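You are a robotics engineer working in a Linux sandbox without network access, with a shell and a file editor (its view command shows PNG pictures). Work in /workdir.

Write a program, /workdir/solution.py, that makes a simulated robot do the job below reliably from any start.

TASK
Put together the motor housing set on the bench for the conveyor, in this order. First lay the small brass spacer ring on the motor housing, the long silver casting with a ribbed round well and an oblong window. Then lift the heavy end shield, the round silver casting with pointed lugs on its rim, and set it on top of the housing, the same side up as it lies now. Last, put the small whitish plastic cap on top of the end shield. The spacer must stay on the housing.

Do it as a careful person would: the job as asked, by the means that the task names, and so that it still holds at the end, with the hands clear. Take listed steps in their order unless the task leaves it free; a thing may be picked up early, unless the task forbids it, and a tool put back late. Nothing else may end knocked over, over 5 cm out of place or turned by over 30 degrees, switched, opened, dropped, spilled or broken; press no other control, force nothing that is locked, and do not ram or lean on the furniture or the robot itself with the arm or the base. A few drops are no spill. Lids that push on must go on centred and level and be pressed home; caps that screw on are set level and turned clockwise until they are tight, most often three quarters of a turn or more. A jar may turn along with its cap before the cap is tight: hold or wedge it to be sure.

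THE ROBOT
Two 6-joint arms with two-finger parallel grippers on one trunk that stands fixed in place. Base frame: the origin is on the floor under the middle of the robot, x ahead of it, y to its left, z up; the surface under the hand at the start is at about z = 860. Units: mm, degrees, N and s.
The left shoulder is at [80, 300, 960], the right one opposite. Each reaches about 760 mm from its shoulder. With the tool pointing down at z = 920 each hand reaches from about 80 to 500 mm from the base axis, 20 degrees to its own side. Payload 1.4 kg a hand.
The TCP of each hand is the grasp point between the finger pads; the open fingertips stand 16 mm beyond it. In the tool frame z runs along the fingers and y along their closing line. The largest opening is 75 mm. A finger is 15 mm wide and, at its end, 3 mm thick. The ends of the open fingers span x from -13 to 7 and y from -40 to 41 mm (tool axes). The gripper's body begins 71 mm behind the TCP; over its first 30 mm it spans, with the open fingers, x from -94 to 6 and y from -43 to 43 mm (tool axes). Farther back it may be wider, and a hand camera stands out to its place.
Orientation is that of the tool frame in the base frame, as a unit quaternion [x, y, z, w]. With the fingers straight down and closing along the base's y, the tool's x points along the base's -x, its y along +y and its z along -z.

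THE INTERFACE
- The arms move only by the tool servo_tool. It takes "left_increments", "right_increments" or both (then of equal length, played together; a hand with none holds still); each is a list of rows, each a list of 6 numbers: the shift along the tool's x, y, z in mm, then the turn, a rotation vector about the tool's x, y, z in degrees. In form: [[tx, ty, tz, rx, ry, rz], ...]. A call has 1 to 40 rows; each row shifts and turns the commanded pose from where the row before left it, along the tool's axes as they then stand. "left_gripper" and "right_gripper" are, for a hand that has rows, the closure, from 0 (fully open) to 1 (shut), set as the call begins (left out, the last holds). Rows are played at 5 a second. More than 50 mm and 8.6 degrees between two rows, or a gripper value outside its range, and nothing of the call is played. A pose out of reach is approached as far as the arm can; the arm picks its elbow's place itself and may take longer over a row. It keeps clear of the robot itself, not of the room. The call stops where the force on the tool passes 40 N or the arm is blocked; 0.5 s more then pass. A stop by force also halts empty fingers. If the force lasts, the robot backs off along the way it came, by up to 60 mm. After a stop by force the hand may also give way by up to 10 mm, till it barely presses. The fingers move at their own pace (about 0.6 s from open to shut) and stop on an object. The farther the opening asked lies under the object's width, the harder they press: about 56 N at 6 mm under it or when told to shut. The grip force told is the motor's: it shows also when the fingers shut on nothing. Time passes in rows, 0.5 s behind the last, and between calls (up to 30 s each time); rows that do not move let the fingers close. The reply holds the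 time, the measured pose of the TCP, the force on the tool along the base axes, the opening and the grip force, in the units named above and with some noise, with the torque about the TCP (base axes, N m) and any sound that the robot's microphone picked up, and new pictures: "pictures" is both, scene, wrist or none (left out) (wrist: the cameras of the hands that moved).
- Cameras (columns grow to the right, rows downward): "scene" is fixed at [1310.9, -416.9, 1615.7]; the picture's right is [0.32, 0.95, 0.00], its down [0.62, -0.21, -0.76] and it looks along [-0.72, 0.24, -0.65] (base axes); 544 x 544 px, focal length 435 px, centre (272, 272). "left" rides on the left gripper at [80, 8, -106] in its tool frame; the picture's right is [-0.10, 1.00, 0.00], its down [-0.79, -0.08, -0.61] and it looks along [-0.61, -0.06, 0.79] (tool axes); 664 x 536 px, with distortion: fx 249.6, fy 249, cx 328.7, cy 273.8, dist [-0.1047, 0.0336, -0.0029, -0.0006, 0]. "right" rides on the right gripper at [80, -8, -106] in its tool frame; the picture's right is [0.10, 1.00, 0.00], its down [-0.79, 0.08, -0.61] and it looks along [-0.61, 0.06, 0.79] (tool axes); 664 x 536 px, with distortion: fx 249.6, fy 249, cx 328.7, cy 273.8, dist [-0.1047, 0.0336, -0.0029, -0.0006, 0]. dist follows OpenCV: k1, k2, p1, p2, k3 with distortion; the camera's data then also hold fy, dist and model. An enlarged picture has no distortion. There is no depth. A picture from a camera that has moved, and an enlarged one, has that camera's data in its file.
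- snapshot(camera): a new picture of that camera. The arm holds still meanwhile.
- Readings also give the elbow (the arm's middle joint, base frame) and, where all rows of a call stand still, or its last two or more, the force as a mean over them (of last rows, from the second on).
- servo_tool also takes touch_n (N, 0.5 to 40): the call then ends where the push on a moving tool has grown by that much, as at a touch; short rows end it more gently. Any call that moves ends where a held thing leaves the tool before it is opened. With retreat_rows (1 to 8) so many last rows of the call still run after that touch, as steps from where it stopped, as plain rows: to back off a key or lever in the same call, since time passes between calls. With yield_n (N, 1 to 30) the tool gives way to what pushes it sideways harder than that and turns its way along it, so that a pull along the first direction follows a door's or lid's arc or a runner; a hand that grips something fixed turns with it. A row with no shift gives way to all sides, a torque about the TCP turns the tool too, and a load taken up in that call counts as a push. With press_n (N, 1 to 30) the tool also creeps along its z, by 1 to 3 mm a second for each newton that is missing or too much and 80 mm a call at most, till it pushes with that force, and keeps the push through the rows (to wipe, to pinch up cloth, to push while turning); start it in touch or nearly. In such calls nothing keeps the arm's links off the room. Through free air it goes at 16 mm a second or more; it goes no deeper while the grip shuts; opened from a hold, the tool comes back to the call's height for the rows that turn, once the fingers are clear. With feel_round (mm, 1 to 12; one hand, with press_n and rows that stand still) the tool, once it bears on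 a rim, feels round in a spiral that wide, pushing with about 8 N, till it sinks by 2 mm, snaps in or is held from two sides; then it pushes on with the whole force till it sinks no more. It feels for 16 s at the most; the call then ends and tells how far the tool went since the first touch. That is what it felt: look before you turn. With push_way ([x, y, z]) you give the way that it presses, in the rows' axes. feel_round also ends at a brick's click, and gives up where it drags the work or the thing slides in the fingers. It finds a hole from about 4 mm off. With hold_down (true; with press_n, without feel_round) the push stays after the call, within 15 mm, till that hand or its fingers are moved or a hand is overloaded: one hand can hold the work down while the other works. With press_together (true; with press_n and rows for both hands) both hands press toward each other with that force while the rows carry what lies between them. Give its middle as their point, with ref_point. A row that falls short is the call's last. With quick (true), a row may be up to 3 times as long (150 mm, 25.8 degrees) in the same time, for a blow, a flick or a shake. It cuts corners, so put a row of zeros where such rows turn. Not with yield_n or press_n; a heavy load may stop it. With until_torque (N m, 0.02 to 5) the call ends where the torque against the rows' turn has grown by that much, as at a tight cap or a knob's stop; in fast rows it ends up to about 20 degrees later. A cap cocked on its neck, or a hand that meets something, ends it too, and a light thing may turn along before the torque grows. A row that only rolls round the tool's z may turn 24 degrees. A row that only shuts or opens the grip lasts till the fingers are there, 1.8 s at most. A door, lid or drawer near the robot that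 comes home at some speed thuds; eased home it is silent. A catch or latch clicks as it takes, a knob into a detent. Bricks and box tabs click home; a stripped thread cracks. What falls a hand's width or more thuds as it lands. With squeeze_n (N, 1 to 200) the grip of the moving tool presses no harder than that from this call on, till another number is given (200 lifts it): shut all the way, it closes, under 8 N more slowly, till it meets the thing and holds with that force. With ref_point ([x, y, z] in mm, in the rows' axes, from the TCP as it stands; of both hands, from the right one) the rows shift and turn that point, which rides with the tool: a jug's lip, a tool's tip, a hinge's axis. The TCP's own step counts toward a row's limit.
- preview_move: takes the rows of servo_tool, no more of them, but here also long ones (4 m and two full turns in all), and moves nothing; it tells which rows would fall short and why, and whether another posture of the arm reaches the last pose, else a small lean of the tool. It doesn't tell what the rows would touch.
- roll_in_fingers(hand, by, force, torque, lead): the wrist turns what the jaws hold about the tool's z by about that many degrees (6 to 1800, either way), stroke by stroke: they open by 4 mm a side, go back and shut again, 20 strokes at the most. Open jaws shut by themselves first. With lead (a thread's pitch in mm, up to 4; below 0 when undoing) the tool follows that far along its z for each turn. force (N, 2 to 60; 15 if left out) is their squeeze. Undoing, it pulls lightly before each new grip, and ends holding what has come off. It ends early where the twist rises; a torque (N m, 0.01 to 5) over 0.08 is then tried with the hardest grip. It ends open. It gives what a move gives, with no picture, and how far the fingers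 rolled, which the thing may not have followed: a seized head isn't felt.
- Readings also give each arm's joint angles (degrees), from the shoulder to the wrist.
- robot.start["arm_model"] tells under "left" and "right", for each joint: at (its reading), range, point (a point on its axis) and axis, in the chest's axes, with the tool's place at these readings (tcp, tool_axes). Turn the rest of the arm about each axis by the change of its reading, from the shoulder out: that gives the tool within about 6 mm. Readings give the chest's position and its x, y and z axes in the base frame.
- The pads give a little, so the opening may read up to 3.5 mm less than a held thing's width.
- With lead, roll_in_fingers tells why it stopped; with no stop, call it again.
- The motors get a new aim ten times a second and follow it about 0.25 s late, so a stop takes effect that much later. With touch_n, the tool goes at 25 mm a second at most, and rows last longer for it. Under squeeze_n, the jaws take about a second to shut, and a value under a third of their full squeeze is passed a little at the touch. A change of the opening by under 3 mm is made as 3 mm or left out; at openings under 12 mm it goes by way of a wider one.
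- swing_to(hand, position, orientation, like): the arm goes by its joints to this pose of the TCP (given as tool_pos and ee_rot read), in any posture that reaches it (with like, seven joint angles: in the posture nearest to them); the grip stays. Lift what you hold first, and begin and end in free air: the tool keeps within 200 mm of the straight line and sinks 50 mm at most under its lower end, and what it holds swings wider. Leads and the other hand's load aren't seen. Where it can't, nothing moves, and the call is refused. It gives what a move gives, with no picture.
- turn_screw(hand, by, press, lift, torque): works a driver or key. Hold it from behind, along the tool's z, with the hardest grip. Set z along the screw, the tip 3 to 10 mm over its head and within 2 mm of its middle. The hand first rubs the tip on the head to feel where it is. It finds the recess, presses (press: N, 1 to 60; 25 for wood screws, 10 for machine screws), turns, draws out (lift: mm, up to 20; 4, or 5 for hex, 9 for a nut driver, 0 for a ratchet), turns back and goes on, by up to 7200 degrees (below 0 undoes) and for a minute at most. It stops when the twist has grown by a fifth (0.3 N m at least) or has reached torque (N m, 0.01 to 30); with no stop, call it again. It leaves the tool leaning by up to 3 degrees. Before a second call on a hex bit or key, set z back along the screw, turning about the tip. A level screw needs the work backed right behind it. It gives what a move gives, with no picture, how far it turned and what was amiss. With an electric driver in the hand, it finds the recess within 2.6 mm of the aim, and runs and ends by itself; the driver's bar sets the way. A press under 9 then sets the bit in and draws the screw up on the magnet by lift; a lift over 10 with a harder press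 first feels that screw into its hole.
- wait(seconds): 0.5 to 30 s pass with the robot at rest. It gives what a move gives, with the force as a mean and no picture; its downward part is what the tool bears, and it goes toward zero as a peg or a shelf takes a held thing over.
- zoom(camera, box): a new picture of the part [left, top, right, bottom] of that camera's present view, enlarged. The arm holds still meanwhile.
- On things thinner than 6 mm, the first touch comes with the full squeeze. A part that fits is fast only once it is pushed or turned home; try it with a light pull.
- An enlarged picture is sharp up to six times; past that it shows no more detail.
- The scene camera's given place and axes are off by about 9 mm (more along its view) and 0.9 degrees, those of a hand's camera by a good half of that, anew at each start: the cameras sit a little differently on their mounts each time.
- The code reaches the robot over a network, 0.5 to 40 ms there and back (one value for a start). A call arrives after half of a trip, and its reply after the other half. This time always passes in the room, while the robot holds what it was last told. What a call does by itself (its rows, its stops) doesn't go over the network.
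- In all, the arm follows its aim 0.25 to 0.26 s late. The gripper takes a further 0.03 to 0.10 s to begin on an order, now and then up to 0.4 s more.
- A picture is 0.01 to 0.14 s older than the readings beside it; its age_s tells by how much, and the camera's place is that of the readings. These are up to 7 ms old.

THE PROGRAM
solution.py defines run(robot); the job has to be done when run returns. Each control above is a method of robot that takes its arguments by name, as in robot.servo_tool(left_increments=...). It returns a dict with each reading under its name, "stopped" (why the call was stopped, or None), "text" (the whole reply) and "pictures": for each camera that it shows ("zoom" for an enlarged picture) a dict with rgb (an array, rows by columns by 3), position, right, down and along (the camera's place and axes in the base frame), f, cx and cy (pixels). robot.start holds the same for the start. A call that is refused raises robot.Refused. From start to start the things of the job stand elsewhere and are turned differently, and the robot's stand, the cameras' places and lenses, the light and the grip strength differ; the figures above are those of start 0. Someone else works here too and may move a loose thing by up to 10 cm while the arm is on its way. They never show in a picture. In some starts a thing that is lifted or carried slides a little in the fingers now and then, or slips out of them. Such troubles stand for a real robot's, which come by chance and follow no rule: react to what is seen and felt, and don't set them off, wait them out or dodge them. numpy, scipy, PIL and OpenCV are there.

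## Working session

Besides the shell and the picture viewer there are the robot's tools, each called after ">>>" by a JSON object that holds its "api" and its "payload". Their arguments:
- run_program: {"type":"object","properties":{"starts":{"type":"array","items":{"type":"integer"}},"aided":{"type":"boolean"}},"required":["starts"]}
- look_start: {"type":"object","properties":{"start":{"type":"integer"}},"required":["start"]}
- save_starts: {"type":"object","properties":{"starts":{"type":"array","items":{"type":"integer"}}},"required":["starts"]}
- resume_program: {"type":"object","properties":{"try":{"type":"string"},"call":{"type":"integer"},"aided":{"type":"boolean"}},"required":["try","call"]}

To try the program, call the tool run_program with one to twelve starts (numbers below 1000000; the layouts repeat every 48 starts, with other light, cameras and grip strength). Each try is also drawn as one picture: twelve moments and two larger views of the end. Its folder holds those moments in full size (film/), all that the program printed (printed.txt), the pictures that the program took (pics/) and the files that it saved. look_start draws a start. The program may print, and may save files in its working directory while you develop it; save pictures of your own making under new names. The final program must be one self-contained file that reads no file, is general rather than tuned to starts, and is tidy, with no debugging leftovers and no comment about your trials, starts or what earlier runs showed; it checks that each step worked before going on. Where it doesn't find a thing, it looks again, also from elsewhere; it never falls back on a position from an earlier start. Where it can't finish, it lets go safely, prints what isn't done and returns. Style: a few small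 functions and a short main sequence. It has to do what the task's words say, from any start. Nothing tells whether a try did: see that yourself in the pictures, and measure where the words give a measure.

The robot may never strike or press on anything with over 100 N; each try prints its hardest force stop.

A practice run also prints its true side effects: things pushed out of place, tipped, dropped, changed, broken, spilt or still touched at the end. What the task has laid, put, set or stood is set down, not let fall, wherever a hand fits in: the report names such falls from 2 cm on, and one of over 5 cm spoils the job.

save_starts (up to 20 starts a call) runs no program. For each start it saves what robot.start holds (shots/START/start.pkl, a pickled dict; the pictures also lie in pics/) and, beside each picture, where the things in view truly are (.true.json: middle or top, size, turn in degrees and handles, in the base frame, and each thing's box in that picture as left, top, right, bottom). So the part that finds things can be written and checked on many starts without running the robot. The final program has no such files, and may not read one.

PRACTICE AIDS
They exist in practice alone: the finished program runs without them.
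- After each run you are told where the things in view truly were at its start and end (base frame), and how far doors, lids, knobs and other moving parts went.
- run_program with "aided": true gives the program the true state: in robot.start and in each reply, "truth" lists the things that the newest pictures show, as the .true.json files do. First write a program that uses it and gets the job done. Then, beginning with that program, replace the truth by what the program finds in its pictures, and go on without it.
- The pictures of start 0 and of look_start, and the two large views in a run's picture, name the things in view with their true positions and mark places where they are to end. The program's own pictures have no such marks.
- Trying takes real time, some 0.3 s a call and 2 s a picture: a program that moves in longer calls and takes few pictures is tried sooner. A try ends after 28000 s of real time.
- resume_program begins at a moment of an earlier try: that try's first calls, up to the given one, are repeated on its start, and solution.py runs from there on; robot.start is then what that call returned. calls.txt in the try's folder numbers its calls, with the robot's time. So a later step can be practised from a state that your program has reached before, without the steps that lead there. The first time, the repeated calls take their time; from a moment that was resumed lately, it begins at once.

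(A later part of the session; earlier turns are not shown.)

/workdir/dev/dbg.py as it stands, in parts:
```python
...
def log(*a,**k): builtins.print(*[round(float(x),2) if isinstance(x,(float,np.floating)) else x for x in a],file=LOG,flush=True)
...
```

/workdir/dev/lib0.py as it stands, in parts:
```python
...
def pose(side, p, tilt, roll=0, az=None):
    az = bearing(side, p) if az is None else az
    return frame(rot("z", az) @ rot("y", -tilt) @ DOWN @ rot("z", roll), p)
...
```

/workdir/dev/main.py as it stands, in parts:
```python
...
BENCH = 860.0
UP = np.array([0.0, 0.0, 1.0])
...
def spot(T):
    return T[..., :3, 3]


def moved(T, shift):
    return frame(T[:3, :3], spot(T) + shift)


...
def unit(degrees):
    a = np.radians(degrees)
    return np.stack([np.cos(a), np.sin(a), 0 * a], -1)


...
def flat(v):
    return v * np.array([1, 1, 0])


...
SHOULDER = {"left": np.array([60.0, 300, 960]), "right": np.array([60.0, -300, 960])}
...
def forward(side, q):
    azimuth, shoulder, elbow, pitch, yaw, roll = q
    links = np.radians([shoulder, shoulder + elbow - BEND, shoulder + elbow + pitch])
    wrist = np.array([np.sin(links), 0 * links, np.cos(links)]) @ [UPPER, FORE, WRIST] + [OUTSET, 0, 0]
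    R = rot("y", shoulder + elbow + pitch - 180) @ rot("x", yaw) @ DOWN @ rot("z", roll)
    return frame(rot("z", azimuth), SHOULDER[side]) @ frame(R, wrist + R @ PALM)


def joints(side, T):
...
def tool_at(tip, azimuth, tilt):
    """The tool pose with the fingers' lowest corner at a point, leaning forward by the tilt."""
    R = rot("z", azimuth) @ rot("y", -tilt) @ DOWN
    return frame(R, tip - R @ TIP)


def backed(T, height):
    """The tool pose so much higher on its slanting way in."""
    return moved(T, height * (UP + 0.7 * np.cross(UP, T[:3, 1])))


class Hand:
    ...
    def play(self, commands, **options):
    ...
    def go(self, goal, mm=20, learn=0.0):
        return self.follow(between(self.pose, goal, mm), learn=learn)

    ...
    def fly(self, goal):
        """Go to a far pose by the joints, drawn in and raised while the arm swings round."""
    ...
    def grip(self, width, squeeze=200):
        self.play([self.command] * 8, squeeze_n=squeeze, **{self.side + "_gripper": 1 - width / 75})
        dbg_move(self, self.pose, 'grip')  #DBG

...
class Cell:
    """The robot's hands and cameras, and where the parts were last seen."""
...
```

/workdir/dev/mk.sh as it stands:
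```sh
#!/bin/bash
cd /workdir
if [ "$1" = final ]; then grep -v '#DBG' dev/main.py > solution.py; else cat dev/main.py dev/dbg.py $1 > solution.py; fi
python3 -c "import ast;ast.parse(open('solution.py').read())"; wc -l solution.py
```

>>> {"api": "run_program", "payload": {"starts": [13,21,47], "aided": true}}

```text
start 13: the program ran to its end; ended at 228 s after 180 calls; force stops 0; side effects: none; picture: runs/029_start13/film.png
truly, at the start (base frame, mm): twelve millimetre brass spacer middle [538.0, 296.0, 866.0], turned 79.0 degrees; motor housing middle [519.0, 80.0, 899.0], turned 0.0 degrees; end shield middle [513.0, -350.0, 884.0], turned -144.0 degrees; blanking cap middle [616.0, 294.0, 870.0], turned -120.0 degrees; kitchen scale middle [740.0, 650.0, 869.0], turned -90.0 degrees
truly, at the end (base frame, mm): twelve millimetre brass spacer middle [538.0, 296.0, 866.0], turned 79.0 degrees; motor housing middle [519.0, 83.0, 899.0], turned 1.0 degrees; end shield middle [563.0, 74.0, 962.0], turned 165.0 degrees; blanking cap middle [616.0, 294.0, 870.0], turned -120.0 degrees
truly, parts that move: gauge plunger slides from 0 (shut) to 35 (open) mm: -0 at the start, -0 to -0 on the way, -0 at the end
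Trying again: the end shield did not follow the hand.
Trying again: the end shield did not follow the hand.
Trying again: the end shield did not follow the hand.
the end shield could not be centred on the housing

start 21: the program ran to its end; ended at 181 s after 137 calls; force stops 0; side effects: none; picture: runs/029_start21/film.png
truly, at the start (base frame, mm): twelve millimetre brass spacer middle [561.0, 162.0, 866.0], turned -6.0 degrees; motor housing middle [557.0, -29.0, 899.0], turned 0.0 degrees; end shield middle [621.0, -436.0, 884.0], turned 71.0 degrees; blanking cap middle [635.0, 257.0, 870.0], turned -98.0 degrees; kitchen scale tare button middle [654.0, 545.0, 879.0], slid to -0.0 (shut 0.0, open 2.0); ball bearing middle [828.0, 319.0, 872.0], turned -90.0 degrees; ball bearing middle [828.0, 224.0, 872.0], turned -70.0 degrees
truly, at the end (base frame, mm): twelve millimetre brass spacer middle [561.0, 162.0, 866.0], turned -6.0 degrees; motor housing middle [557.0, -29.0, 899.0], turned 0.0 degrees; end shield middle [570.0, -368.0, 884.0], turned 90.0 degrees; blanking cap middle [635.0, 257.0, 870.0], turned -98.0 degrees; gauge plunger middle [850.0, -470.0, 1006.0], slid to -0.0 (shut 0.0, open 35.0)
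truly, parts that move: kitchen scale tare button slides from 0 (shut) to 2 (open) mm: -0 at the start, -0 to -0 on the way, -0 at the end; gauge plunger slides from 0 (shut) to 35 (open) mm: -0 at the start, -0 to -0 on the way, -0 at the end; emergency stop slides from 0 (shut) to 8 (open) mm: 0 at the start, 0 to 0 on the way, 0 at the end; press button slides from 0 (shut) to 4 (open) mm: -0 at the start, -0 to -0 on the way, -0 at the end
Trying again: the end shield did not follow the hand.
Trying again: the end shield did not follow the hand.
Trying again: the end shield did not follow the hand.
Trying again: the end shield did not follow the hand.
the end shield could not be centred on the housing

start 47: the program ran to its end; ended at 141 s after 106 calls; force stops 0; side effects: none; picture: runs/029_start47/film.png
truly, at the start (base frame, mm): twelve millimetre brass spacer middle [389.0, 252.0, 866.0], turned -175.0 degrees; motor housing middle [507.0, -53.0, 899.0], turned 177.0 degrees; end shield middle [514.0, -460.0, 884.0], turned 14.0 degrees; blanking cap middle [614.0, 263.0, 870.0], turned -71.0 degrees; kitchen scale tare button middle [604.0, 495.0, 879.0], slid to -0.0 (shut 0.0, open 2.0); ball bearing middle [709.0, 328.0, 872.0], turned -90.0 degrees; ball bearing middle [709.0, 233.0, 872.0], turned -70.0 degrees; bearing tray middle [751.0, 280.0, 877.0], turned -90.0 degrees
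truly, at the end (base frame, mm): twelve millimetre brass spacer middle [389.0, 252.0, 866.0], turned -175.0 degrees; motor housing middle [507.0, -53.0, 899.0], turned 177.0 degrees; end shield middle [462.0, -56.0, 962.0], turned 38.0 degrees; blanking cap middle [614.0, 263.0, 870.0], turned -71.0 degrees
truly, parts that move: kitchen scale tare button slides from 0 (shut) to 2 (open) mm: -0 at the start, -0 to -0 on the way, -0 at the end; gauge plunger slides from 0 (shut) to 35 (open) mm: -0 at the start, -0 to -0 on the way, -0 at the end
```

```bash
cd /workdir; cat > dev/hl.sh <<'E'
#!/bin/bash
# haul lines only
grep -E "PLAN|TRUTH|PRINT|OFF|STOP|ODD|grip goal|ff \[[^]]*[1-9]" $1/log.txt | sed -E 's/ +/ /g; s/\[ /[/g; s/ g [0-9.]+//; s/stopped in//; s/the commanded.*//' | cut -c1-${2:-200}
E
chmod +x dev/hl.sh; dev/hl.sh runs/029_start13; echo; dev/hl.sh runs/029_start21 | head -40
```

```text
OFF shield [-42.9 -422.8 -11. ] 0.78
 TRUTH [('spacer', [538.0, 296.0, 866.0], 79.0, 0), ('cap', [616.0, 294.0, 870.0], -120.0, 0), ('shield', [513.0, -350.0, 884.0], -144.0, 0), ('housing', [519.0, 80.0, 899.0], 0.0, 0)]
PLAN shield [(20, 'right', (238, -90, 32, 20, 20)), (22, 'right', (238, -90, 36, 20, 20)), (24, 'right', (238, -90, 40, 20, 20))]
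 t=37.8 r grip goal [502.6 -215. 909.6] err [0. 0. 0.] rot [0. 0. 0.] ff [0. 0. 0.] lag 7 dq [0.1 0.9 -0. -0.4 0.7 0.1] F [-5.3, -1.0, 1.7] w 46.2 
 t=40.0 r goal [502.6 -215. 909.6] err [1.3 -1.8 2.4] rot [-0.1 -0.3 -0.3] ff [0. 0. 10.5] lag 58 dq [-0.1 -2.3 -2.4 -6.1 0.2 -0.2] F [-8.3, -0.7, -9.6] w 46.2 
 t=41.1 r goal [503.1 -220.4 927.4] err [0.9 0.2 1.1] rot [-0.1 -0.3 0.5] ff [0. 0. 10.5] lag 71 dq [-0.3 -4.2 -3. -5.1 0.5 0.9] F [0.3, 1.5, -12.1] w 45.9 
 t=42.2 r goal [503.5 -226.4 945.2] err [1.1 0.8 3.5] rot [0.1 -0.6 0.6] ff [-0.1 -0. 10.4] lag 67 dq [-0.3 -3.9 -2.9 -4.9 1. 1. ] F [0.9, 0.8, -11.7] w 45.9 
 t=43.3 r goal [504.1 -233. 962.9] err [0.9 0.5 4.1] rot [-0. -0.8 0.6] ff [-0.2 -0.1 10.1] lag 63 dq [-0.3 -3.7 -2.9 -4.5 1.6 1.3] F [-1.1, 2.5, -12.3] w 45.9 
 t=44.5 r goal [504.7 -240.2 980.5] err [0.7 0.5 3.3] rot [-0.1 -0.6 0.8] ff [-0.3 -0.2 9.8] lag 49 dq [-0.4 -2.2 -2.6 -4.3 2.2 1.7] F [-1.4, 0.8, -7.4] w 45.9 
 t=45.6 r goal [505.3 -248. 997.9] err [0.4 0.2 1.8] rot [-0.5 -0.6 0.8] ff [-0.4 -0.2 9.6] lag 46 dq [-0.4 -2. -2.6 -3.9 3. 2. ] F [-4.1, 1.4, -9.7] w 45.9 
 t=46.7 r goal [506. -256.3 1015.1] err [0.1 -1.3 1.8] rot [-0.7 -1. 0.7] ff [-0.4 -0.2 9.4] lag 44 dq [-0.3 -1.6 -3. -3.1 3.7 2.4] F [-5.3, 2.3, -11.7] w 45.9 
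 t=47.8 r goal [522.3 -255.6 1015.1] err [0.8 -1.6 -0.1] rot [-1. -0.6 1. ] ff [-0.4 -0.1 9.3] lag 51 dq [0.2 -2.2 -2.6 -4.5 2.9 2.7] F [-5.3, 0.5, -10.0] w 45.9 
 t=48.9 r goal [538.5 -255.4 1015.1] err [-0.9 -1.4 -1.8] rot [-1.5 -0.5 1.6] ff [-0.5 0.1 9.3] lag 56 dq [0.1 -2.1 -3.1 -4.8 2.9 3.5] F [0.2, -0.7, -7.8] w 45.9 
 t=50.0 r goal [539.5 -238.4 1015.1] err [0.5 -11.5 -8.2] rot [-2.9 0.1 0.9] ff [-0.4 0.2 9.4] lag 67 dq [0.9 -2.9 -3. -5.4 4.1 4.5] F [-6.3, -2.2, -12.6] w 45.9 
 t=51.2 r goal [540.4 -221.4 1015.1] err [-0.2 -7.8 -5.5] rot [-2.3 0.2 0.2] ff [-0.4 1.3 10.1] lag 84 dq [0.9 -4.6 -3.2 -6.1 5.4 3.7] F [2.4, -2.8, -12.7] w 45.9 
 t=52.3 r goal [541.3 -204.5 1015.1] err [-2.3 -1.9 -2. ] rot [-1.3 0.2 0.4] ff [-0.4 2.1 10.5] lag 82 dq [0.8 -3.8 -3.4 -6.9 5.7 3.2] F [0.3, -1.9, -11.6] w 45.9 
 t=53.4 r goal [542.2 -187.5 1015.1] err [-3. -1.5 -1.7] rot [-1.1 0.3 0.5] ff [-0.2 2.3 10.7] lag 77 dq [0.9 -2.6 -3.6 -7.7 5.1 3.2] F [-6.6, -3.3, -12.3] w 45.9 
 t=54.5 r goal [543.1 -170.5 1015.1] err [-1.3 -0.8 -2.8] rot [-1.2 0.3 0.3] ff [0.1 2.5 10.8] lag 82 dq [0.8 -3.1 -3.2 -8.5 5.4 3.1] F [-3.5, -2.6, -10.5] w 45.9 
 t=55.6 r goal [544. -153.5 1015.1] err [-1.5 -1.3 -1. ] rot [-0.7 0.2 0.2] ff [0.2 2.6 11. ] lag 85 dq [1. -2.9 -3.5 -9. 4.9 2.9] F [-8.3, -3.8, -15.2] w 45.9 
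 t=56.8 r goal [544.9 -136.5 1015.1] err [-0.3 -0.9 -0.2] rot [-0.4 0.1 0.1] ff [0.4 2.7 11.1] lag 88 dq [1.1 -3.1 -3.4 -9.4 4.7 2.7] F [-9.7, -4.6, -14.4] w 45.9 
 t=57.9 r goal [545.9 -119.5 1015.1] err [-0.5 -0.6 -0.8] rot [-0.6 -0.1 0.2] ff [0.4 2.8 11.1] lag 90 dq [1. -3.1 -3.6 -9.5 4.7 2.9] F [-5.5, -3.5, -12.5] w 45.9 
 t=59.0 r goal [546.8 -102.5 1015.1] err [-2.4 -0.7 -1.6] rot [-0.7 -0.1 0.7] ff [0.5 2.8 11.2] lag 91 dq [1. -2.7 -4.6 -8.6 4.3 3.3] F [-7.2, -4.9, -12.9] w 45.9 
 t=60.7 r goal [547.7 -85.5 1015.1] err [-14.3 -5.7 -26.9] rot [-5.5 4.1 2.4] ff [0. 0. 0.] lag 0 dq [0. 0. 0. 0. 0. 0.] F [0.9, 3.3, -3.6] w 45.9 STOP  row 3 (right hand): the arm was blocked; 
PRINT Trying again: the end shield did not follow the hand.
 t=65.2 r grip goal [544.8 -84.6 999.8] err [0. 0. 0.] rot [0. 0. 0.] ff [0. 0. 0.] lag 19 dq [0.4 0.8 -0.2 3.4 -1.4 -2.6] F [0.4, 1.0, -1.7] w 74.8 
OFF shield [-32.7 -293.7 27. ] 15.58
 TRUTH [('spacer', [538.0, 296.0, 866.0], 79.0, 0), ('cap', [616.0, 294.0, 870.0], -120.0, 0), ('shield', [527.0, -213.0, 924.0], -153.0, 15), ('housing', [519.0, 80.0, 899.0], 0.0, 0)]
PLAN shield [(20, 'right', (56, 90, 40, 21, 21)), (20, 'right', (56, 90, 36, 21, 21)), (22, 'right', (56, 90, 44, 21, 21))]
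 t=89.5 r grip goal [509.3 -346.1 915.6] err [0. 0. 0.] rot [0. 0. 0.] ff [0. 0. 0.] lag 22 dq [1.1 3.2 -1.5 2.2 -2.6 -3.1] F [-5.5, 1.0, 3.2] w 55.6 
 t=91.6 r goal [509.3 -346.1 915.6] err [1.8 0.2 3.3] rot [0.1 -0.3 -0.6] ff [0. 0. 10.5] lag 54 dq [1.4 0.1 -4.2 -5.2 0.1 -2.3] F [-2.2, -0.4, -7.3] w 55.4 
 t=92.7 r goal [509.2 -346.5 934.7] err [-8.9 -18.4 -5.5] rot [-4.7 2.5 -3. ] ff [0. 0. 10.5] lag 85 dq [1.9 -1.6 -5.5 -6.4 4.6 -0.8] F [-0.8, 0.3, -14.5] w 55.6 
 t=93.8 r goal [509.2 -346.5 934.7] err [-4.4 -15.1 -6.1] rot [-4.4 1.7 -2.2] ff [0.9 1.8 11. ] lag 87 dq [2.2 -0.6 -5.7 -7. 6.6 0.5] F [-5.5, -0.8, -11.8] w 55.9 
 t=95.0 r goal [509.2 -346.5 934.7] err [-1.6 -10.5 -3.4] rot [-4.4 0.8 -1.4] ff [1.3 3.4 11.4] lag 98 dq [2.2 -2. -5.9 -6.9 7.8 1.1] F [0.5, -1.3, -15.5] w 55.9 
 t=96.1 r goal [509.3 -346.2 953.9] err [-0.4 -6.9 -4.8] rot [-3.2 0.6 -0.6] ff [1.5 4.4 11.6] lag 100 dq [2.6 -2.7 -6.1 -5.9 6.9 0.9] F [-0.4, -1.6, -17.7] w 55.9 
 t=97.2 r goal [509.5 -345.4 973.2] err [-1.3 -5.1 -3.6] rot [-2.8 0.5 -0.5] ff [1.5 5.1 12. ] lag 101 dq [2.7 -2.5 -6.5 -6.2 6. 0.6] F [1.1, -1.2, -18.7] w 56.2 
 t=98.3 r goal [509.8 -343.9 992.6] err [0.5 -2.1 2.1] rot [-1.9 -0.2 0. ] ff [1.7 5.6 12.2] lag 97 dq [2.9 -2.4 -6. -6.8 4.8 0.2] F [0.4, -1.9, -17.3] w 56.2 
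 t=99.4 r goal [513.3 -327.2 992.6] err [-3. -15.7 3.8] rot [-3.3 0.2 -0.6] ff [1.6 5.8 11.4] lag 90 dq [4.4 0.2 -5.7 -7.2 5.3 1.9] F [-6.2, -7.9, -12.8] w 55.9 
 t=100.6 r goal [513.3 -327.2 992.6] err [-3.1 -14.9 3.9] rot [-3.2 0.2 -0.6] ff [1.9 7.4 11.1] lag 94 dq [4.8 0.3 -4.9 -8.1 7.5 2.3] F [-3.5, -8.2, -10.4] w 55.9 
 t=101.7 r goal [513.3 -327.2 992.6] err [-3. -14.1 3.4] rot [-3.2 0.2 -0.6] ff [2.2 8.9 10.8] lag 98 dq [5.2 0.4 -4.6 -8.1 9.1 2.7] F [-3.5, -11.8, -8.1] w 55.9 
 t=103.4 r goal [516.8 -310.5 992.6] err [40.1 56.3 78.1] rot [8.1 -16.2 8.4] ff [0. 0. 0.] lag 0 dq [0. 0. 0. 0. 0. 0.] F [0.3, 0.2, 0.4] w 0.0 STOP  row 3 (right hand): the held thing left the tool;
PRINT Trying again: the end shield did not follow the hand.
 t=117.4 r grip goal [564.9 -228.7 1013. ] err [0. 0. 0.] rot [0. 0. 0.] ff [0. 0. 0.] lag 2 dq [0.3 0.5 -0.4 0.3 -0.8 -0.2] F [0.1, -0.4, -0.6] w 75.1 
OFF shield [-20.9 -299.9 -11. ] 0.98
 TRUTH [('spacer', [538.0, 296.0, 866.0], 79.0, 0), ('cap', [616.0, 294.0, 870.0], -120.0, 0), ('shield', [537.0, -222.0, 884.0], -153.0, 0), ('housing', [519.0, 83.0, 899.0], 1.0, 0)]
PLAN shield [(42, 'right', (293, -90, 48, 19, 19)), (44, 'right', (293, -90, 44, 19, 19)), (44, 'right', (293, -90, 52, 19, 19))]
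 t=138.0 r grip goal [437.3 -135.8 910.6] err [0. 0. 0.] rot [0. 0. 0.] ff [0. 0. 0.] lag 9 dq [0.3 0.8 0.3 0.3 -0.5 0.3] F [-0.9, -1.6, 2.8] w 36.5 
 t=140.2 r goal [437.3 -135.8 910.6] err [2.1 1.1 3. ] rot [0.3 -0.8 -0.1] ff [0. 0. 10.5] lag 63 dq [0.4 -2. -2.2 -8.1 1.8 0. ] F [-2.1, -2.5, -8.8] w 36.5 
 t=141.3 r goal [441.4 -139.2 928.1] err [1.5 -0.2 2.6] rot [0.1 -0.7 -0.2] ff [0. 0. 10.5] lag 65 dq [-0.1 -1.8 -3.2 -7.1 3.2 0.4] F [-2.2, 0.5, -10.8] w 36.5 
 t=142.4 r goal [446. -143.1 945.6] err [0.6 -0.2 3. ] rot [0. -0.4 -0.1] ff [-0.1 0. 10.3] lag 59 dq [-0. -1.8 -2.9 -6.7 3.7 0.7] F [-4.1, 0.8, -9.1] w 36.5 
 t=143.5 r goal [450.9 -147.2 962.9] err [-0.3 0. 2.2] rot [0.1 -0.6 -0. ] ff [-0.2 0. 10.1] lag 55 dq [-0.1 -1.5 -3.3 -5.2 4.2 0.9] F [-6.2, 0.1, -10.7] w 36.5 
 t=144.7 r goal [456.3 -151.8 980.2] err [-0.1 0.2 1. ] rot [-0. -0.5 0.1] ff [-0.2 0. 9.9] lag 51 dq [-0.1 -1.7 -3.1 -4.6 4.6 1.3] F [-4.5, -0.2, -10.0] w 36.5 
 t=145.8 r goal [462.2 -156.6 997.3] err [0. -0.6 0.7] rot [0.1 -0.4 0.2] ff [-0.2 0. 9.8] lag 48 dq [0.1 -1.9 -2.8 -4.1 4.8 1.7] F [-5.8, 0.4, -11.5] w 36.5 
 t=146.9 r goal [468.4 -161.9 1014.3] err [1.2 -0.7 -1.1] rot [-0.1 -0.3 0.3] ff [-0.2 0.1 9.7] lag 48 dq [0.1 -2.3 -2.4 -3.5 5.5 2.1] F [-4.3, 0.5, -11.5] w 36.5 
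 t=148.0 r goal [479.4 -152.1 1014.3] err [0. 2. 1.] rot [0.2 -0.3 0.1] ff [-0.3 0.2 9.8] lag 52 dq [0.3 -3.2 -1.9 -4.5 4.5 1.4] F [6.0, 0.2, -6.8] w 36.5 
 t=149.1 r goal [490.8 -142.6 1014.3] err [-1.6 2.5 1.1] rot [0.3 -0.1 0.5] ff [-0.3 -0. 9.8] lag 51 dq [0.2 -2.1 -2.4 -5.6 3.7 1.6] F [-5.1, 0.0, -10.5] w 36.5 
 t=150.3 r goal [502.5 -133.4 1014.3] err [-1.5 2.7 1.8] rot [0.3 -0. 0.2] ff [-0.1 -0.3 9.7] lag 58 dq [0.1 -2.1 -3. -6.4 3.2 1.1] F [-3.5, 0.1, -9.5] w 36.5 
 t=151.4 r goal [514.5 -124.6 1014.3] err [-2. 1.8 1.6] rot [0.4 -0.1 0.3] ff [0. -0.6 9.5] lag 63 dq [0.1 -2. -3.3 -6.8 2.3 1.2] F [-7.6, -0.2, -11.2] w 36.5 
 t=152.5 r goal [526.9 -116.2 1014.3] err [-2. 1.5 1.1] rot [0.2 -0.2 0.2] ff [0.2 -0.7 9.4] lag 68 dq [-0. -2. -3.6 -7.3 1.9 1.1] F [-6.4, -0.6, -11.5] w 36.5 
 t=153.6 r goal [539.5 -108.1 1014.3] err [-1.4 1. 0.3] rot [0.1 -0.3 0.1] ff [0.4 -0.9 9.3] lag 73 dq [-0.1 -2.1 -3.7 -7.7 1.3 1.2] F [-5.3, 0.4, -10.5] w 36.5 
 t=154.7 r goal [552.4 -100.5 1014.3] err [-0.2 -0.1 0.5] rot [0.1 -0.4 -0.2] ff [0.5 -1. 9.3] lag 78 dq [-0. -2.2 -3.8 -8. 1. 0.9] F [-6.2, -1.0, -11.4] w 36.2 
 t=155.9 r goal [565.5 -93.3 1014.3] err [0.3 -0.5 -0.4] rot [-0.2 -0. -0.1] ff [0.6 -1. 9.2] lag 79 dq [-0. -2.8 -3. -8.3 0.7 1.2] F [-6.8, -1.5, -12.9] w 36.2 
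 t=157.0 r goal [578.8 -86.6 1014.3] err [0.2 -0.7 -1.9] rot [-0.5 -0.2 -0.2] ff [0.5 -0.9 9.2] lag 85 dq [-0.1 -2.8 -3.6 -8.2 0.9 1.4] F [-7.8, -2.2, -12.9] w 36.2 
 t=158.1 r goal [592.2 -80.3 1014.3] err [1.9 -2.6 -1. ] rot [-0.1 -0.4 -0.5] ff [0.5 -0.9 9.4] lag 89 dq [0.2 -2.9 -3.7 -8.2 0.5 1.2] F [-8.0, -3.8, -12.7] w 36.2 
 t=159.2 r goal [589.3 -67.7 1014.3] err [3.5 -8.4 -2.8] rot [-0.7 -0.2 -1.1] ff [0.3 -0.6 9.5] lag 92 dq [0.8 -3. -3.8 -8.5 1.1 1.6] F [-6.3, -3.6, -12.0] w 36.2 
 t=160.3 r goal [586.3 -55.2 1014.3] err [3.5 -9.4 -7.5] rot [-2. -0. -1.2] ff [-0. 0.2 9.7] lag 101 dq [1. -3.5 -3.7 -9.2 2.8 2.7] F [-4.4, -4.4, -12.6] w 36.2 
 t=161.5 r goal [583.4 -42.6 1014.3] err [-0.8 -3.5 -5.2] rot [-1.3 0.2 -0.4] ff [-0.4 1.2 10.3] lag 107 dq [0.9 -3.3 -4.2 -10. 3.8 2.6] F [-10.2, -6.1, -15.2] w 36.2 
 t=162.6 r goal [583.4 -42.6 1014.3] err [-0.2 -3.5 -3.8] rot [-1. 0.1 -0.5] ff [-0.3 1.5 10.7] lag 112 dq [1. -3.5 -4.2 -10.9 4. 2.5] F [-8.4, -6.2, -13.9] w 36.2 
 t=164.2 r goal [583.4 -42.6 1014.3] err [-5.7 -8.4 -16.7] rot [-3.7 2. -0.3] ff [0. 0. 0.] lag 0 dq [0. 0. 0. 0. 0. 0.] F [0.8, 1.3, 0.6] w 36.2 STOP  row 3 (right hand): the arm was blocked; 
PRINT Trying again: the end shield did not follow the hand.
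 t=169.0 r grip goal [582.6 -44.7 1004.6] err [0. 0. 0.] rot [0. 0. 0.] ff [0. 0. 0.] lag 9 dq [0.3 0.4 -0.3 1.8 -0.4 -1.5] F [-8.6, -3.6, -2.7] w 75.1 
OFF shield [48.2 -252.1 35.9] 19.61
 TRUTH [('spacer', [538.0, 296.0, 866.0], 79.0, 0), ('cap', [616.0, 294.0, 870.0], -120.0, 0), ('shield', [600.0, -165.0, 927.0], 169.0, 19), ('housing', [519.0, 83.0, 899.0], 1.0, 0)]
PLAN shield [(31, 'right', (112, 90, 44, 20, 20)), (32, 'right', (112, 90, 48, 20, 20)), (32, 'right', (112, 90, 40, 20, 20))]
 t=194.9 r grip goal [622.6 -285.4 914.6] err [0. 0. 0.] rot [0. 0. 0.] ff [0. 0. 0.] lag 21 dq [1.1 2.6 -1.7 2.5 -2.8 -0.3] F [-4.3, 0.1, 2.0] w 34.6 
 t=197.0 r goal [622.6 -285.4 914.6] err [1.5 0.9 3.7] rot [-0. -0.8 0.5] ff [0. 0. 8.3] lag 49 dq [1.4 -0.1 -4.5 -3.2 0.1 0.3] F [-7.6, -1.1, -7.6] w 34.6 
 t=198.1 r goal [622.7 -285.9 929.1] err [1.7 0.7 1.7] rot [1. -0.8 0.4] ff [0. 0. 8.3] lag 63 dq [1.7 -2. -4.9 -1.9 -1.2 -1. ] F [0.8, -1.5, -9.4] w 34.6 
 t=199.2 r goal [622.7 -285.8 943.7] err [-0.1 -0.4 2.8] rot [0.9 -0.4 -0. ] ff [-0.2 -0.1 8. ] lag 61 dq [1.7 -1.5 -5.1 -2.1 -1.3 -1.4] F [3.1, -1.4, -8.1] w 34.6 
 t=200.4 r goal [622.6 -285.2 958.5] err [-1.2 -1.1 3.1] rot [1. -0.4 -0.3] ff [-0.2 -0. 7.7] lag 59 dq [1.8 -1.1 -5.3 -2.1 -1.7 -1.8] F [7.0, -1.6, -6.8] w 34.6 
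 t=201.5 r goal [622.3 -284. 973.3] err [-2.4 -1.2 1.8] rot [1.3 0.1 -0.6] ff [-0. 0.1 7.3] lag 59 dq [1.9 -1. -5.3 -2.4 -2. -2.3] F [-9.8, -0.4, -10.9] w 34.3 
 t=202.6 r goal [622. -282.2 988.2] err [-1.9 -0.8 1.7] rot [1.5 -0.2 -0.6] ff [0.2 0.2 7. ] lag 58 dq [1.9 -0.8 -5.5 -2.3 -2.4 -2.6] F [1.3, -1.1, -9.0] w 34.3 
 t=203.7 r goal [618.9 -266.3 988.2] err [-1.4 -12.4 4.2] rot [0.4 -0.2 -1.3] ff [0.4 0.3 5.9] lag 47 dq [2.9 -0.4 -3.6 -2.6 -1.9 -1.3] F [4.3, -5.3, -3.2] w 34.3 
 t=204.8 r goal [615.8 -250.4 988.2] err [0.2 -5.7 2.4] rot [1.1 -0.4 -1.3] ff [0.5 1.5 4.4] lag 39 dq [2.7 0.3 -3.6 -1.4 -0.8 -1.6] F [8.4, -3.9, -2.3] w 34.3 
 t=206.0 r goal [612.7 -234.5 988.2] err [0.9 -4.7 0.3] rot [1.1 -0.2 -1.5] ff [0.5 2.1 2.9] lag 29 dq [2.8 1.1 -3. 0.4 -0.1 -1.6] F [-3.1, -4.4, -4.0] w 34.3 
 t=207.1 r goal [609.6 -218.6 988.2] err [0.7 -4.6 2.4] rot [0.7 -0.3 -1.6] ff [0.4 2.6 1.5] lag 29 dq [2.8 1.3 -2.4 1.2 0.8 -1.3] F [8.7, -2.6, 1.4] w 34.3 
 t=208.2 r goal [606.5 -202.8 988.2] err [1.8 -3.8 1.2] rot [0.5 -0.4 -1.7] ff [0.3 3. -0.1] lag 36 dq [2.8 2.7 -2. 2.5 1.6 -1.1] F [6.7, -4.4, 4.2] w 34.3 
 t=209.3 r goal [603.4 -186.9 988.2] err [1.8 -1.1 1.7] rot [0.4 -0.5 -1.2] ff [0.1 3.4 -0.1] lag 36 dq [2.7 2.9 -2.3 2.6 1.9 -0.8] F [-0.8, -4.5, -0.6] w 34.3 
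 t=210.4 r goal [600.3 -171. 988.2] err [1.3 -6.9 2. ] rot [0.2 -0.3 -1.7] ff [-0. 3.5 0. ] lag 41 dq [3.3 3. -2.8 2.2 2.1 -0.5] F [-3.1, -6.7, -1.4] w 34.3 
 t=211.6 r goal [597.2 -155.1 988.2] err [-1.8 0.4 2.2] rot [-0. -0.1 -1.2] ff [-0.2 4.2 0. ] lag 38 dq [2.6 3.1 -2.7 1.4 3.2 -0.6] F [-4.6, -6.1, -2.7] w 34.3 
 t=212.7 r goal [594.1 -138.8 988.2] err [-2.4 -4.5 2.3] rot [-0.2 0.4 -1.6] ff [0. 4.2 0. ] lag 42 dq [3.1 3.2 -2.5 0.2 3. -0.5] F [-6.8, -8.5, -3.4] w 34.3 
 t=213.8 r goal [591.1 -122.5 988.2] err [-3.2 3.9 2.7] rot [-0.1 -0.2 -0.4] ff [0.2 4.6 0. ] lag 37 dq [2.4 3.3 -3. -0.2 3.2 -0. ] F [-6.9, -7.0, -2.4] w 34.3 
 t=215.0 r goal [588. -106.2 988.2] err [-1.9 -4.8 3. ] rot [-0. 0.1 -0.7] ff [0.6 4.2 0. ] lag 42 dq [3.2 3.6 -3.3 0. 2. 0.2] F [-0.8, -5.8, -1.9] w 34.0 
 t=216.1 r goal [585. -90. 988.2] err [-2.9 1.3 3. ] rot [-0.3 -0. -0.6] ff [0.8 4.7 0. ] lag 39 dq [2.5 3.1 -2.7 -0.9 3.1 0. ] F [-3.9, -6.7, -2.6] w 34.0 
 t=217.2 r goal [582. -73.7 988.2] err [-2.3 1.7 3.3] rot [-0.3 -0.1 -0.3] ff [1. 4.6 0. ] lag 37 dq [2.5 3. -2.5 -1.3 2.6 0.2] F [-2.7, -5.8, -1.1] w 34.0 
 t=218.4 r goal [578.9 -57.4 988.2] err [-1.5 -4.3 3.5] rot [-0.3 -0.4 -0.9] ff [1.3 4.4 0. ] lag 42 dq [2.9 3.8 -3.9 -0.8 2.4 0.2] F [-5.6, -10.0, -2.8] w 34.0 
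 t=219.5 r goal [575.9 -41.1 988.2] err [-0.8 1. 3.7] rot [-0.6 -0.8 -0.6] ff [1.4 4.8 0. ] lag 39 dq [2.4 3.1 -2.9 -1.5 3.2 0.4] F [-3.5, -5.9, -2.6] w 34.0 
 TRUTH [('spacer', [538.0, 296.0, 866.0], 79.0, 0), ('shield', [563.0, 73.0, 962.0], 165.0, 0), ('housing', [519.0, 83.0, 899.0], 1.0, 0)]
 t=226.2 r grip goal [575.2 -41.3 993.5] err [0. 0. 0.] rot [0. 0. 0.] ff [0. 0. 0.] lag 18 dq [0.9 2.8 -2.6 3.4 -0.9 -0.5] F [4.5, 2.3, 0.6] w 74.5 
PRINT the end shield could not be centred on the housing

OFF shield [33.4 -410.6 -11. ] 1.45
 TRUTH [('spacer', [561.0, 162.0, 866.0], -6.0, 0), ('cap', [635.0, 257.0, 870.0], -98.0, 0), ('shield', [621.0, -436.0, 884.0], 71.0, 0), ('housing', [557.0, -29.0, 899.0], 0.0, 0)]
PLAN shield [(36, 'right', (0, -90, 44, 22, 22)), (37, 'right', (0, -90, 48, 22, 22)), (38, 'right', (0, -90, 52, 22, 22))]
 t=39.0 r grip goal [663.7 -319.5 914.9] err [0. 0. 0.] rot [0. 0. 0.] ff [0. 0. 0.] lag 9 dq [-0. 1.5 -1.1 0.3 0.5 0.1] F [-3.4, -0.6, 0.8] w 34.6 
 t=41.7 r goal [663.7 -319.5 914.9] err [-0.3 0.2 1.2] rot [-0. 0.3 -0.1] ff [0. 0. 0.] lag 0 dq [0. 0. 0. 0. 0. 0.] F [1.5, 0.5, -0.3] w 34.6 STOP  row 8 (right hand): the arm was blocked; 
 t=43.0 r goal [662.1 -324.4 932.4] err [1.9 2.4 -3.1] rot [-0.8 0.1 0.3] ff [0. 0. 10.5] lag 102 dq [-0.7 -5.5 -2.4 -7.6 0.4 0.8] F [16.5, 2.7, -7.9] w 34.6 
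 t=44.7 r goal [660.4 -329.8 949.9] err [-17.5 7.4 -30.8] rot [-0.9 6.6 2.5] ff [0. 0. 0.] lag 0 dq [0. 0. 0. 0. 0. 0.] F [2.9, 1.5, -3.0] w 34.2 STOP  row 3 (right hand): the arm was blocked; 
PRINT Trying again: the end shield did not follow the hand.
 t=49.1 r grip goal [655.3 -326.7 932.4] err [0. 0. 0.] rot [0. 0. 0.] ff [0. 0. 0.] lag 14 dq [0.4 0.3 -0.6 3.8 0.1 -1.5] F [0.8, 0.4, -1.8] w 74.5 
OFF shield [19.1 -414.4 -11. ] 1.46
 TRUTH [('spacer', [561.0, 162.0, 866.0], -6.0, 0), ('cap', [635.0, 257.0, 870.0], -98.0, 0), ('shield', [606.0, -439.0, 884.0], 74.0, 0), ('housing', [557.0, -29.0, 899.0], 0.0, 0)]
PLAN shield [(34, 'right', (0, -90, 44, 21, 21)), (35, 'right', (0, -90, 48, 21, 21)), (36, 'right', (0, -90, 40, 21, 21))]
 t=74.1 r grip goal [645.2 -321.4 915.5] err [0. 0. 0.] rot [0. 0. 0.] ff [0. 0. 0.] lag 26 dq [-1. 2.3 -0.4 1.8 1.9 -2.9] F [-7.7, 1.0, 1.6] w 35.7 
 t=76.2 r goal [645.2 -321.4 915.5] err [1.6 -1.6 5.1] rot [-0.1 -0.4 -0.3] ff [0. 0. 10.5] lag 69 dq [-1.2 -1.2 -4. -6.4 0.3 -2.9] F [-6.4, 0.5, -10.3] w 35.7 
 t=77.8 r goal [643.9 -326.3 933. ] err [-13.9 2.9 -15.7] rot [-0.7 4.1 1.1] ff [0. 0. 0.] lag 0 dq [0. 0. 0. 0. 0. 0.] F [-1.8, 1.6, -0.6] w 35.0 STOP  row 3 (right hand): the arm was blocked; 
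PRINT Trying again: the end shield did not follow the hand.
 t=82.3 r grip goal [634.5 -337.3 920.2] err [0. 0. 0.] rot [0. 0. 0.] ff [0. 0. 0.] lag 16 dq [0.2 0.9 -0.6 3.3 0.5 -1.7] F [-1.9, 0.4, -1.5] w 74.9 
OFF shield [10.2 -417.4 -11. ] 1.38
 TRUTH [('spacer', [561.0, 162.0, 866.0], -6.0, 0), ('cap', [635.0, 257.0, 870.0], -98.0, 0), ('shield', [597.0, -443.0, 884.0], 77.0, 0), ('housing', [557.0, -29.0, 899.0], 0.0, 0)]
PLAN shield [(32, 'right', (0, -90, 40, 20, 20)), (32, 'right', (0, -90, 44, 20, 20)), (33, 'right', (0, -90, 48, 20, 20))]
 t=109.7 r grip goal [629.3 -323. 915.2] err [0. 0. 0.] rot [0. 0. 0.] ff [0. 0. 0.] lag 12 dq [0.4 -0.8 3.5 -2.4 0.1 -1.2] F [-2.4, 0.2, 1.0] w 35.0 
 t=111.8 r goal [629.3 -323. 915.2] err [0.8 -1. 4.3] rot [-0.1 0. -0.1] ff [0. 0. 10.5] lag 74 dq [0.2 -4.6 0.8 -10.3 -0.6 -1.6] F [-11.3, 1.0, -10.4] w 35.0 
 t=113.5 r goal [628.3 -328.1 932.7] err [-10.9 3.3 -16.4] rot [-1.3 4. 0.8] ff [0. 0. 0.] lag 0 dq [0. 0. 0. 0. 0. 0.] F [0.7, 0.8, -0.9] w 34.2 STOP  row 3 (right hand): the arm was blocked; 
PRINT Trying again: the end shield did not follow the hand.
 t=117.9 r grip goal [621.1 -323.3 926.4] err [0. 0. 0.] rot [0. 0. 0.] ff [0. 0. 0.] lag 11 dq [0.2 0. 0.2 2.3 -0.4 -0.7] F [3.6, -0.1, -0.7] w 74.5 
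OFF shield [3.5 -420.3 -11. ] 1.4
 TRUTH [('spacer', [561.0, 162.0, 866.0], -6.0, 0), ('cap', [635.0, 257.0, 870.0], -98.0, 0), ('shield', [590.0, -445.0, 884.0], 79.0, 0), ('housing', [557.0, -29.0, 899.0], 0.0, 0)]
PLAN shield [(29, 'right', (0, -90, 36, 20, 20)), (30, 'right', (0, -90, 40, 20, 20)), (31, 'right', (0, -90, 44, 20, 20))]
 t=146.8 r grip goal [621.9 -323.4 917.1] err [0. 0. 0.] rot [0. 0. 0.] ff [0. 0. 0.] lag 24 dq [0.5 1.3 0.7 2.1 0.1 -0.5] F [-1.8, -0.1, 1.0] w 36.5 
 t=149.2 r goal [621.9 -323.4 917.1] err [1.7 -2.5 4.8] rot [0. -0.4 -0.5] ff [0. 0. 10.5] lag 57 dq [0.6 -2.1 -2.8 -4.7 -0.6 -0.7] F [10.3, 0.7, -3.2] w 36.5 
 t=150.3 r goal [621.1 -328.5 934.6] err [0.8 -0.9 4. ] rot [-0.3 -0.9 -0.3] ff [0. 0. 10.5] lag 72 dq [0.3 -3.2 -4.5 -2.4 0.3 -0.1] F [2.1, 1.4, -11.5] w 36.5 
 t=151.4 r goal [620.2 -334.2 952.1] err [0.8 0.7 -0.1] rot [-0.7 -0.5 0. ] ff [-0.1 0.1 10.2] lag 64 dq [0.1 -2.5 -4.6 -2. 1.2 0.5] F [-0.8, 0.9, -10.7] w 36.5 
 t=152.6 r goal [619.2 -340.4 969.5] err [0.7 1.2 -1.5] rot [-0.5 -0.3 0.2] ff [-0.2 0. 10.2] lag 56 dq [0.1 -1.8 -4.4 -2.2 1.5 0.7] F [-2.0, 1.7, -10.6] w 36.5 
 t=153.7 r goal [618.1 -347.2 986.8] err [0. 0.3 0.4] rot [-0.1 -0.5 -0.1] ff [-0.2 -0.1 10.3] lag 54 dq [0.2 -1.3 -5. -1.8 1.7 0.6] F [2.6, 1.2, -7.7] w 36.5 
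 t=154.8 r goal [616.9 -354.5 1004. ] err [-2.4 -0.7 0.5] rot [0.3 -0.4 -0.6] ff [-0.2 -0.1 10.3] lag 54 dq [0.4 -0.5 -6.3 -1.2 2.2 0.3] F [-15.2, 4.9, -15.1] w 36.1 
 t=155.9 r goal [615.6 -362.3 1021. ] err [-4.2 -3.3 3.3] rot [0.6 -0.6 -1.1] ff [-0. -0.1 10.2] lag 52 dq [0.9 0.4 -7.3 -0.8 2.6 0.3] F [-2.0, 1.1, -8.8] w 35.7 
 t=157.1 r goal [601. -360.9 1021. ] err [-3.4 1.3 1.6] rot [0.6 -0.7 -0.6] ff [0.4 0.3 10. ] lag 58 dq [0.5 -1.3 -6.4 -0.3 3.1 -0.2] F [11.3, -2.1, -5.2] w 35.7 
 t=158.2 r goal [586.4 -359.9 1021. ] err [-2.4 1.7 2.9] rot [1. -1. -0.9] ff [0.8 0.1 9.8] lag 54 dq [0.5 -1.1 -6.3 0.1 2.9 -0.8] F [8.1, -1.1, -5.8] w 35.7 
 t=159.3 r goal [587. -343.3 1021. ] err [-1.9 -7.9 -1.4] rot [-0.1 -0.2 -1.5] ff [1. -0. 9.6] lag 53 dq [1.6 -0.5 -5.6 -1.7 2.7 0.4] F [-1.0, -2.2, -8.7] w 35.7 
 t=160.4 r goal [587.6 -326.6 1021. ] err [0.8 -15.7 -10.3] rot [-2.1 0.5 -2.2] ff [1.2 0.8 9.7] lag 70 dq [2. -2. -5.2 -2. 5.4 1.7] F [16.6, -8.0, -3.0] w 35.3 
```

```bash
cd /workdir; cat > dev/x1.py <<'E'
def run(robot):
    cell = Cell(robot); hand = cell.hands[0]
    for opt,tilt,w,n in (({},35,(22,22,12),6),({},35,(1e9,1e9,5),6),({'yield_n':30},35,(1e9,1e9,5),6),({},35,(10,1e9,1e9),6),({},35,(1e9,7,1e9),6),({},35,(22,22,12),2)):
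        r,az=560,8
        P=flat(SHOULDER['left'])+unit(az)*r+UP*BENCH
        T=tool_at(P,az,tilt)
        hand.fly(backed(T,80)); hand.grip(0); hand.go(moved(T,-UP*8),6)
        c0=hand.command; q0=joints('left',c0)
        def cmd(k): return forward('left',q0+np.array([0,k/w[0],k/w[1],k/w[2],0,0]))
        log(opt,w,n); t=hand.reply['time']
        for k in range(50,240,10):
            ok=hand.play([cmd(k)]*n,**opt)
            C=cmd(k)
            log(k,hand.reply['time']-t,spot(hand.pose),'lag',norm(spot(C)-spot(hand.pose)),'rot',np.degrees(Rotation.from_matrix(C[:3,:3]@hand.pose[:3,:3].T).magnitude()),'dq',joints('left',C)-joints('left',hand.pose),hand.reply['left_contact_force'],(hand.reply['stopped'] or '')[:60]); t=hand.reply['time']
            if not ok: break
        hand.go(backed(T,80),10); hand.command=hand.pose
E
dev/mk.sh dev/x1.py
```

```text
850 solution.py
```

>>> {"api": "run_program", "payload": {"starts": [47], "aided": true}}

```text
start 47: the program ran to its end; ended at 185 s after 98 calls; force stops 0; side effects: none; picture: runs/030_start47/film.png
truly, at the start (base frame, mm): twelve millimetre brass spacer middle [389.0, 252.0, 866.0], turned -175.0 degrees; motor housing middle [507.0, -53.0, 899.0], turned 177.0 degrees; end shield middle [514.0, -460.0, 884.0], turned 14.0 degrees; blanking cap middle [614.0, 263.0, 870.0], turned -71.0 degrees; kitchen scale tare button middle [604.0, 495.0, 879.0], slid to -0.0 (shut 0.0, open 2.0); ball bearing middle [709.0, 328.0, 872.0], turned -90.0 degrees; ball bearing middle [709.0, 233.0, 872.0], turned -70.0 degrees; bearing tray middle [751.0, 280.0, 877.0], turned -90.0 degrees
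truly, at the end (base frame, mm): twelve millimetre brass spacer middle [389.0, 252.0, 866.0], turned -175.0 degrees; motor housing middle [507.0, -53.0, 899.0], turned 177.0 degrees; end shield middle [514.0, -460.0, 884.0], turned 14.0 degrees; blanking cap middle [614.0, 263.0, 870.0], turned -71.0 degrees; kitchen scale tare button middle [604.0, 495.0, 879.0], slid to -0.0 (shut 0.0, open 2.0); ball bearing middle [709.0, 328.0, 872.0], turned -90.0 degrees; ball bearing middle [709.0, 233.0, 872.0], turned -70.0 degrees; bearing tray middle [751.0, 280.0, 877.0], turned -90.0 degrees; kitchen scale middle [690.0, 550.0, 869.0], turned -90.0 degrees; ball bearing middle [792.0, 328.0, 872.0], turned -50.0 degrees; heater start button middle [880.0, 460.0, 926.0], slid to -0.0 (shut 0.0, open 4.0)
truly, parts that move: kitchen scale tare button slides from 0 (shut) to 2 (open) mm: -0 at the start, -0 to -0 on the way, -0 at the end; heater start button slides from 0 (shut) to 4 (open) mm: -0 at the start, -0 to -0 on the way, -0 at the end
```

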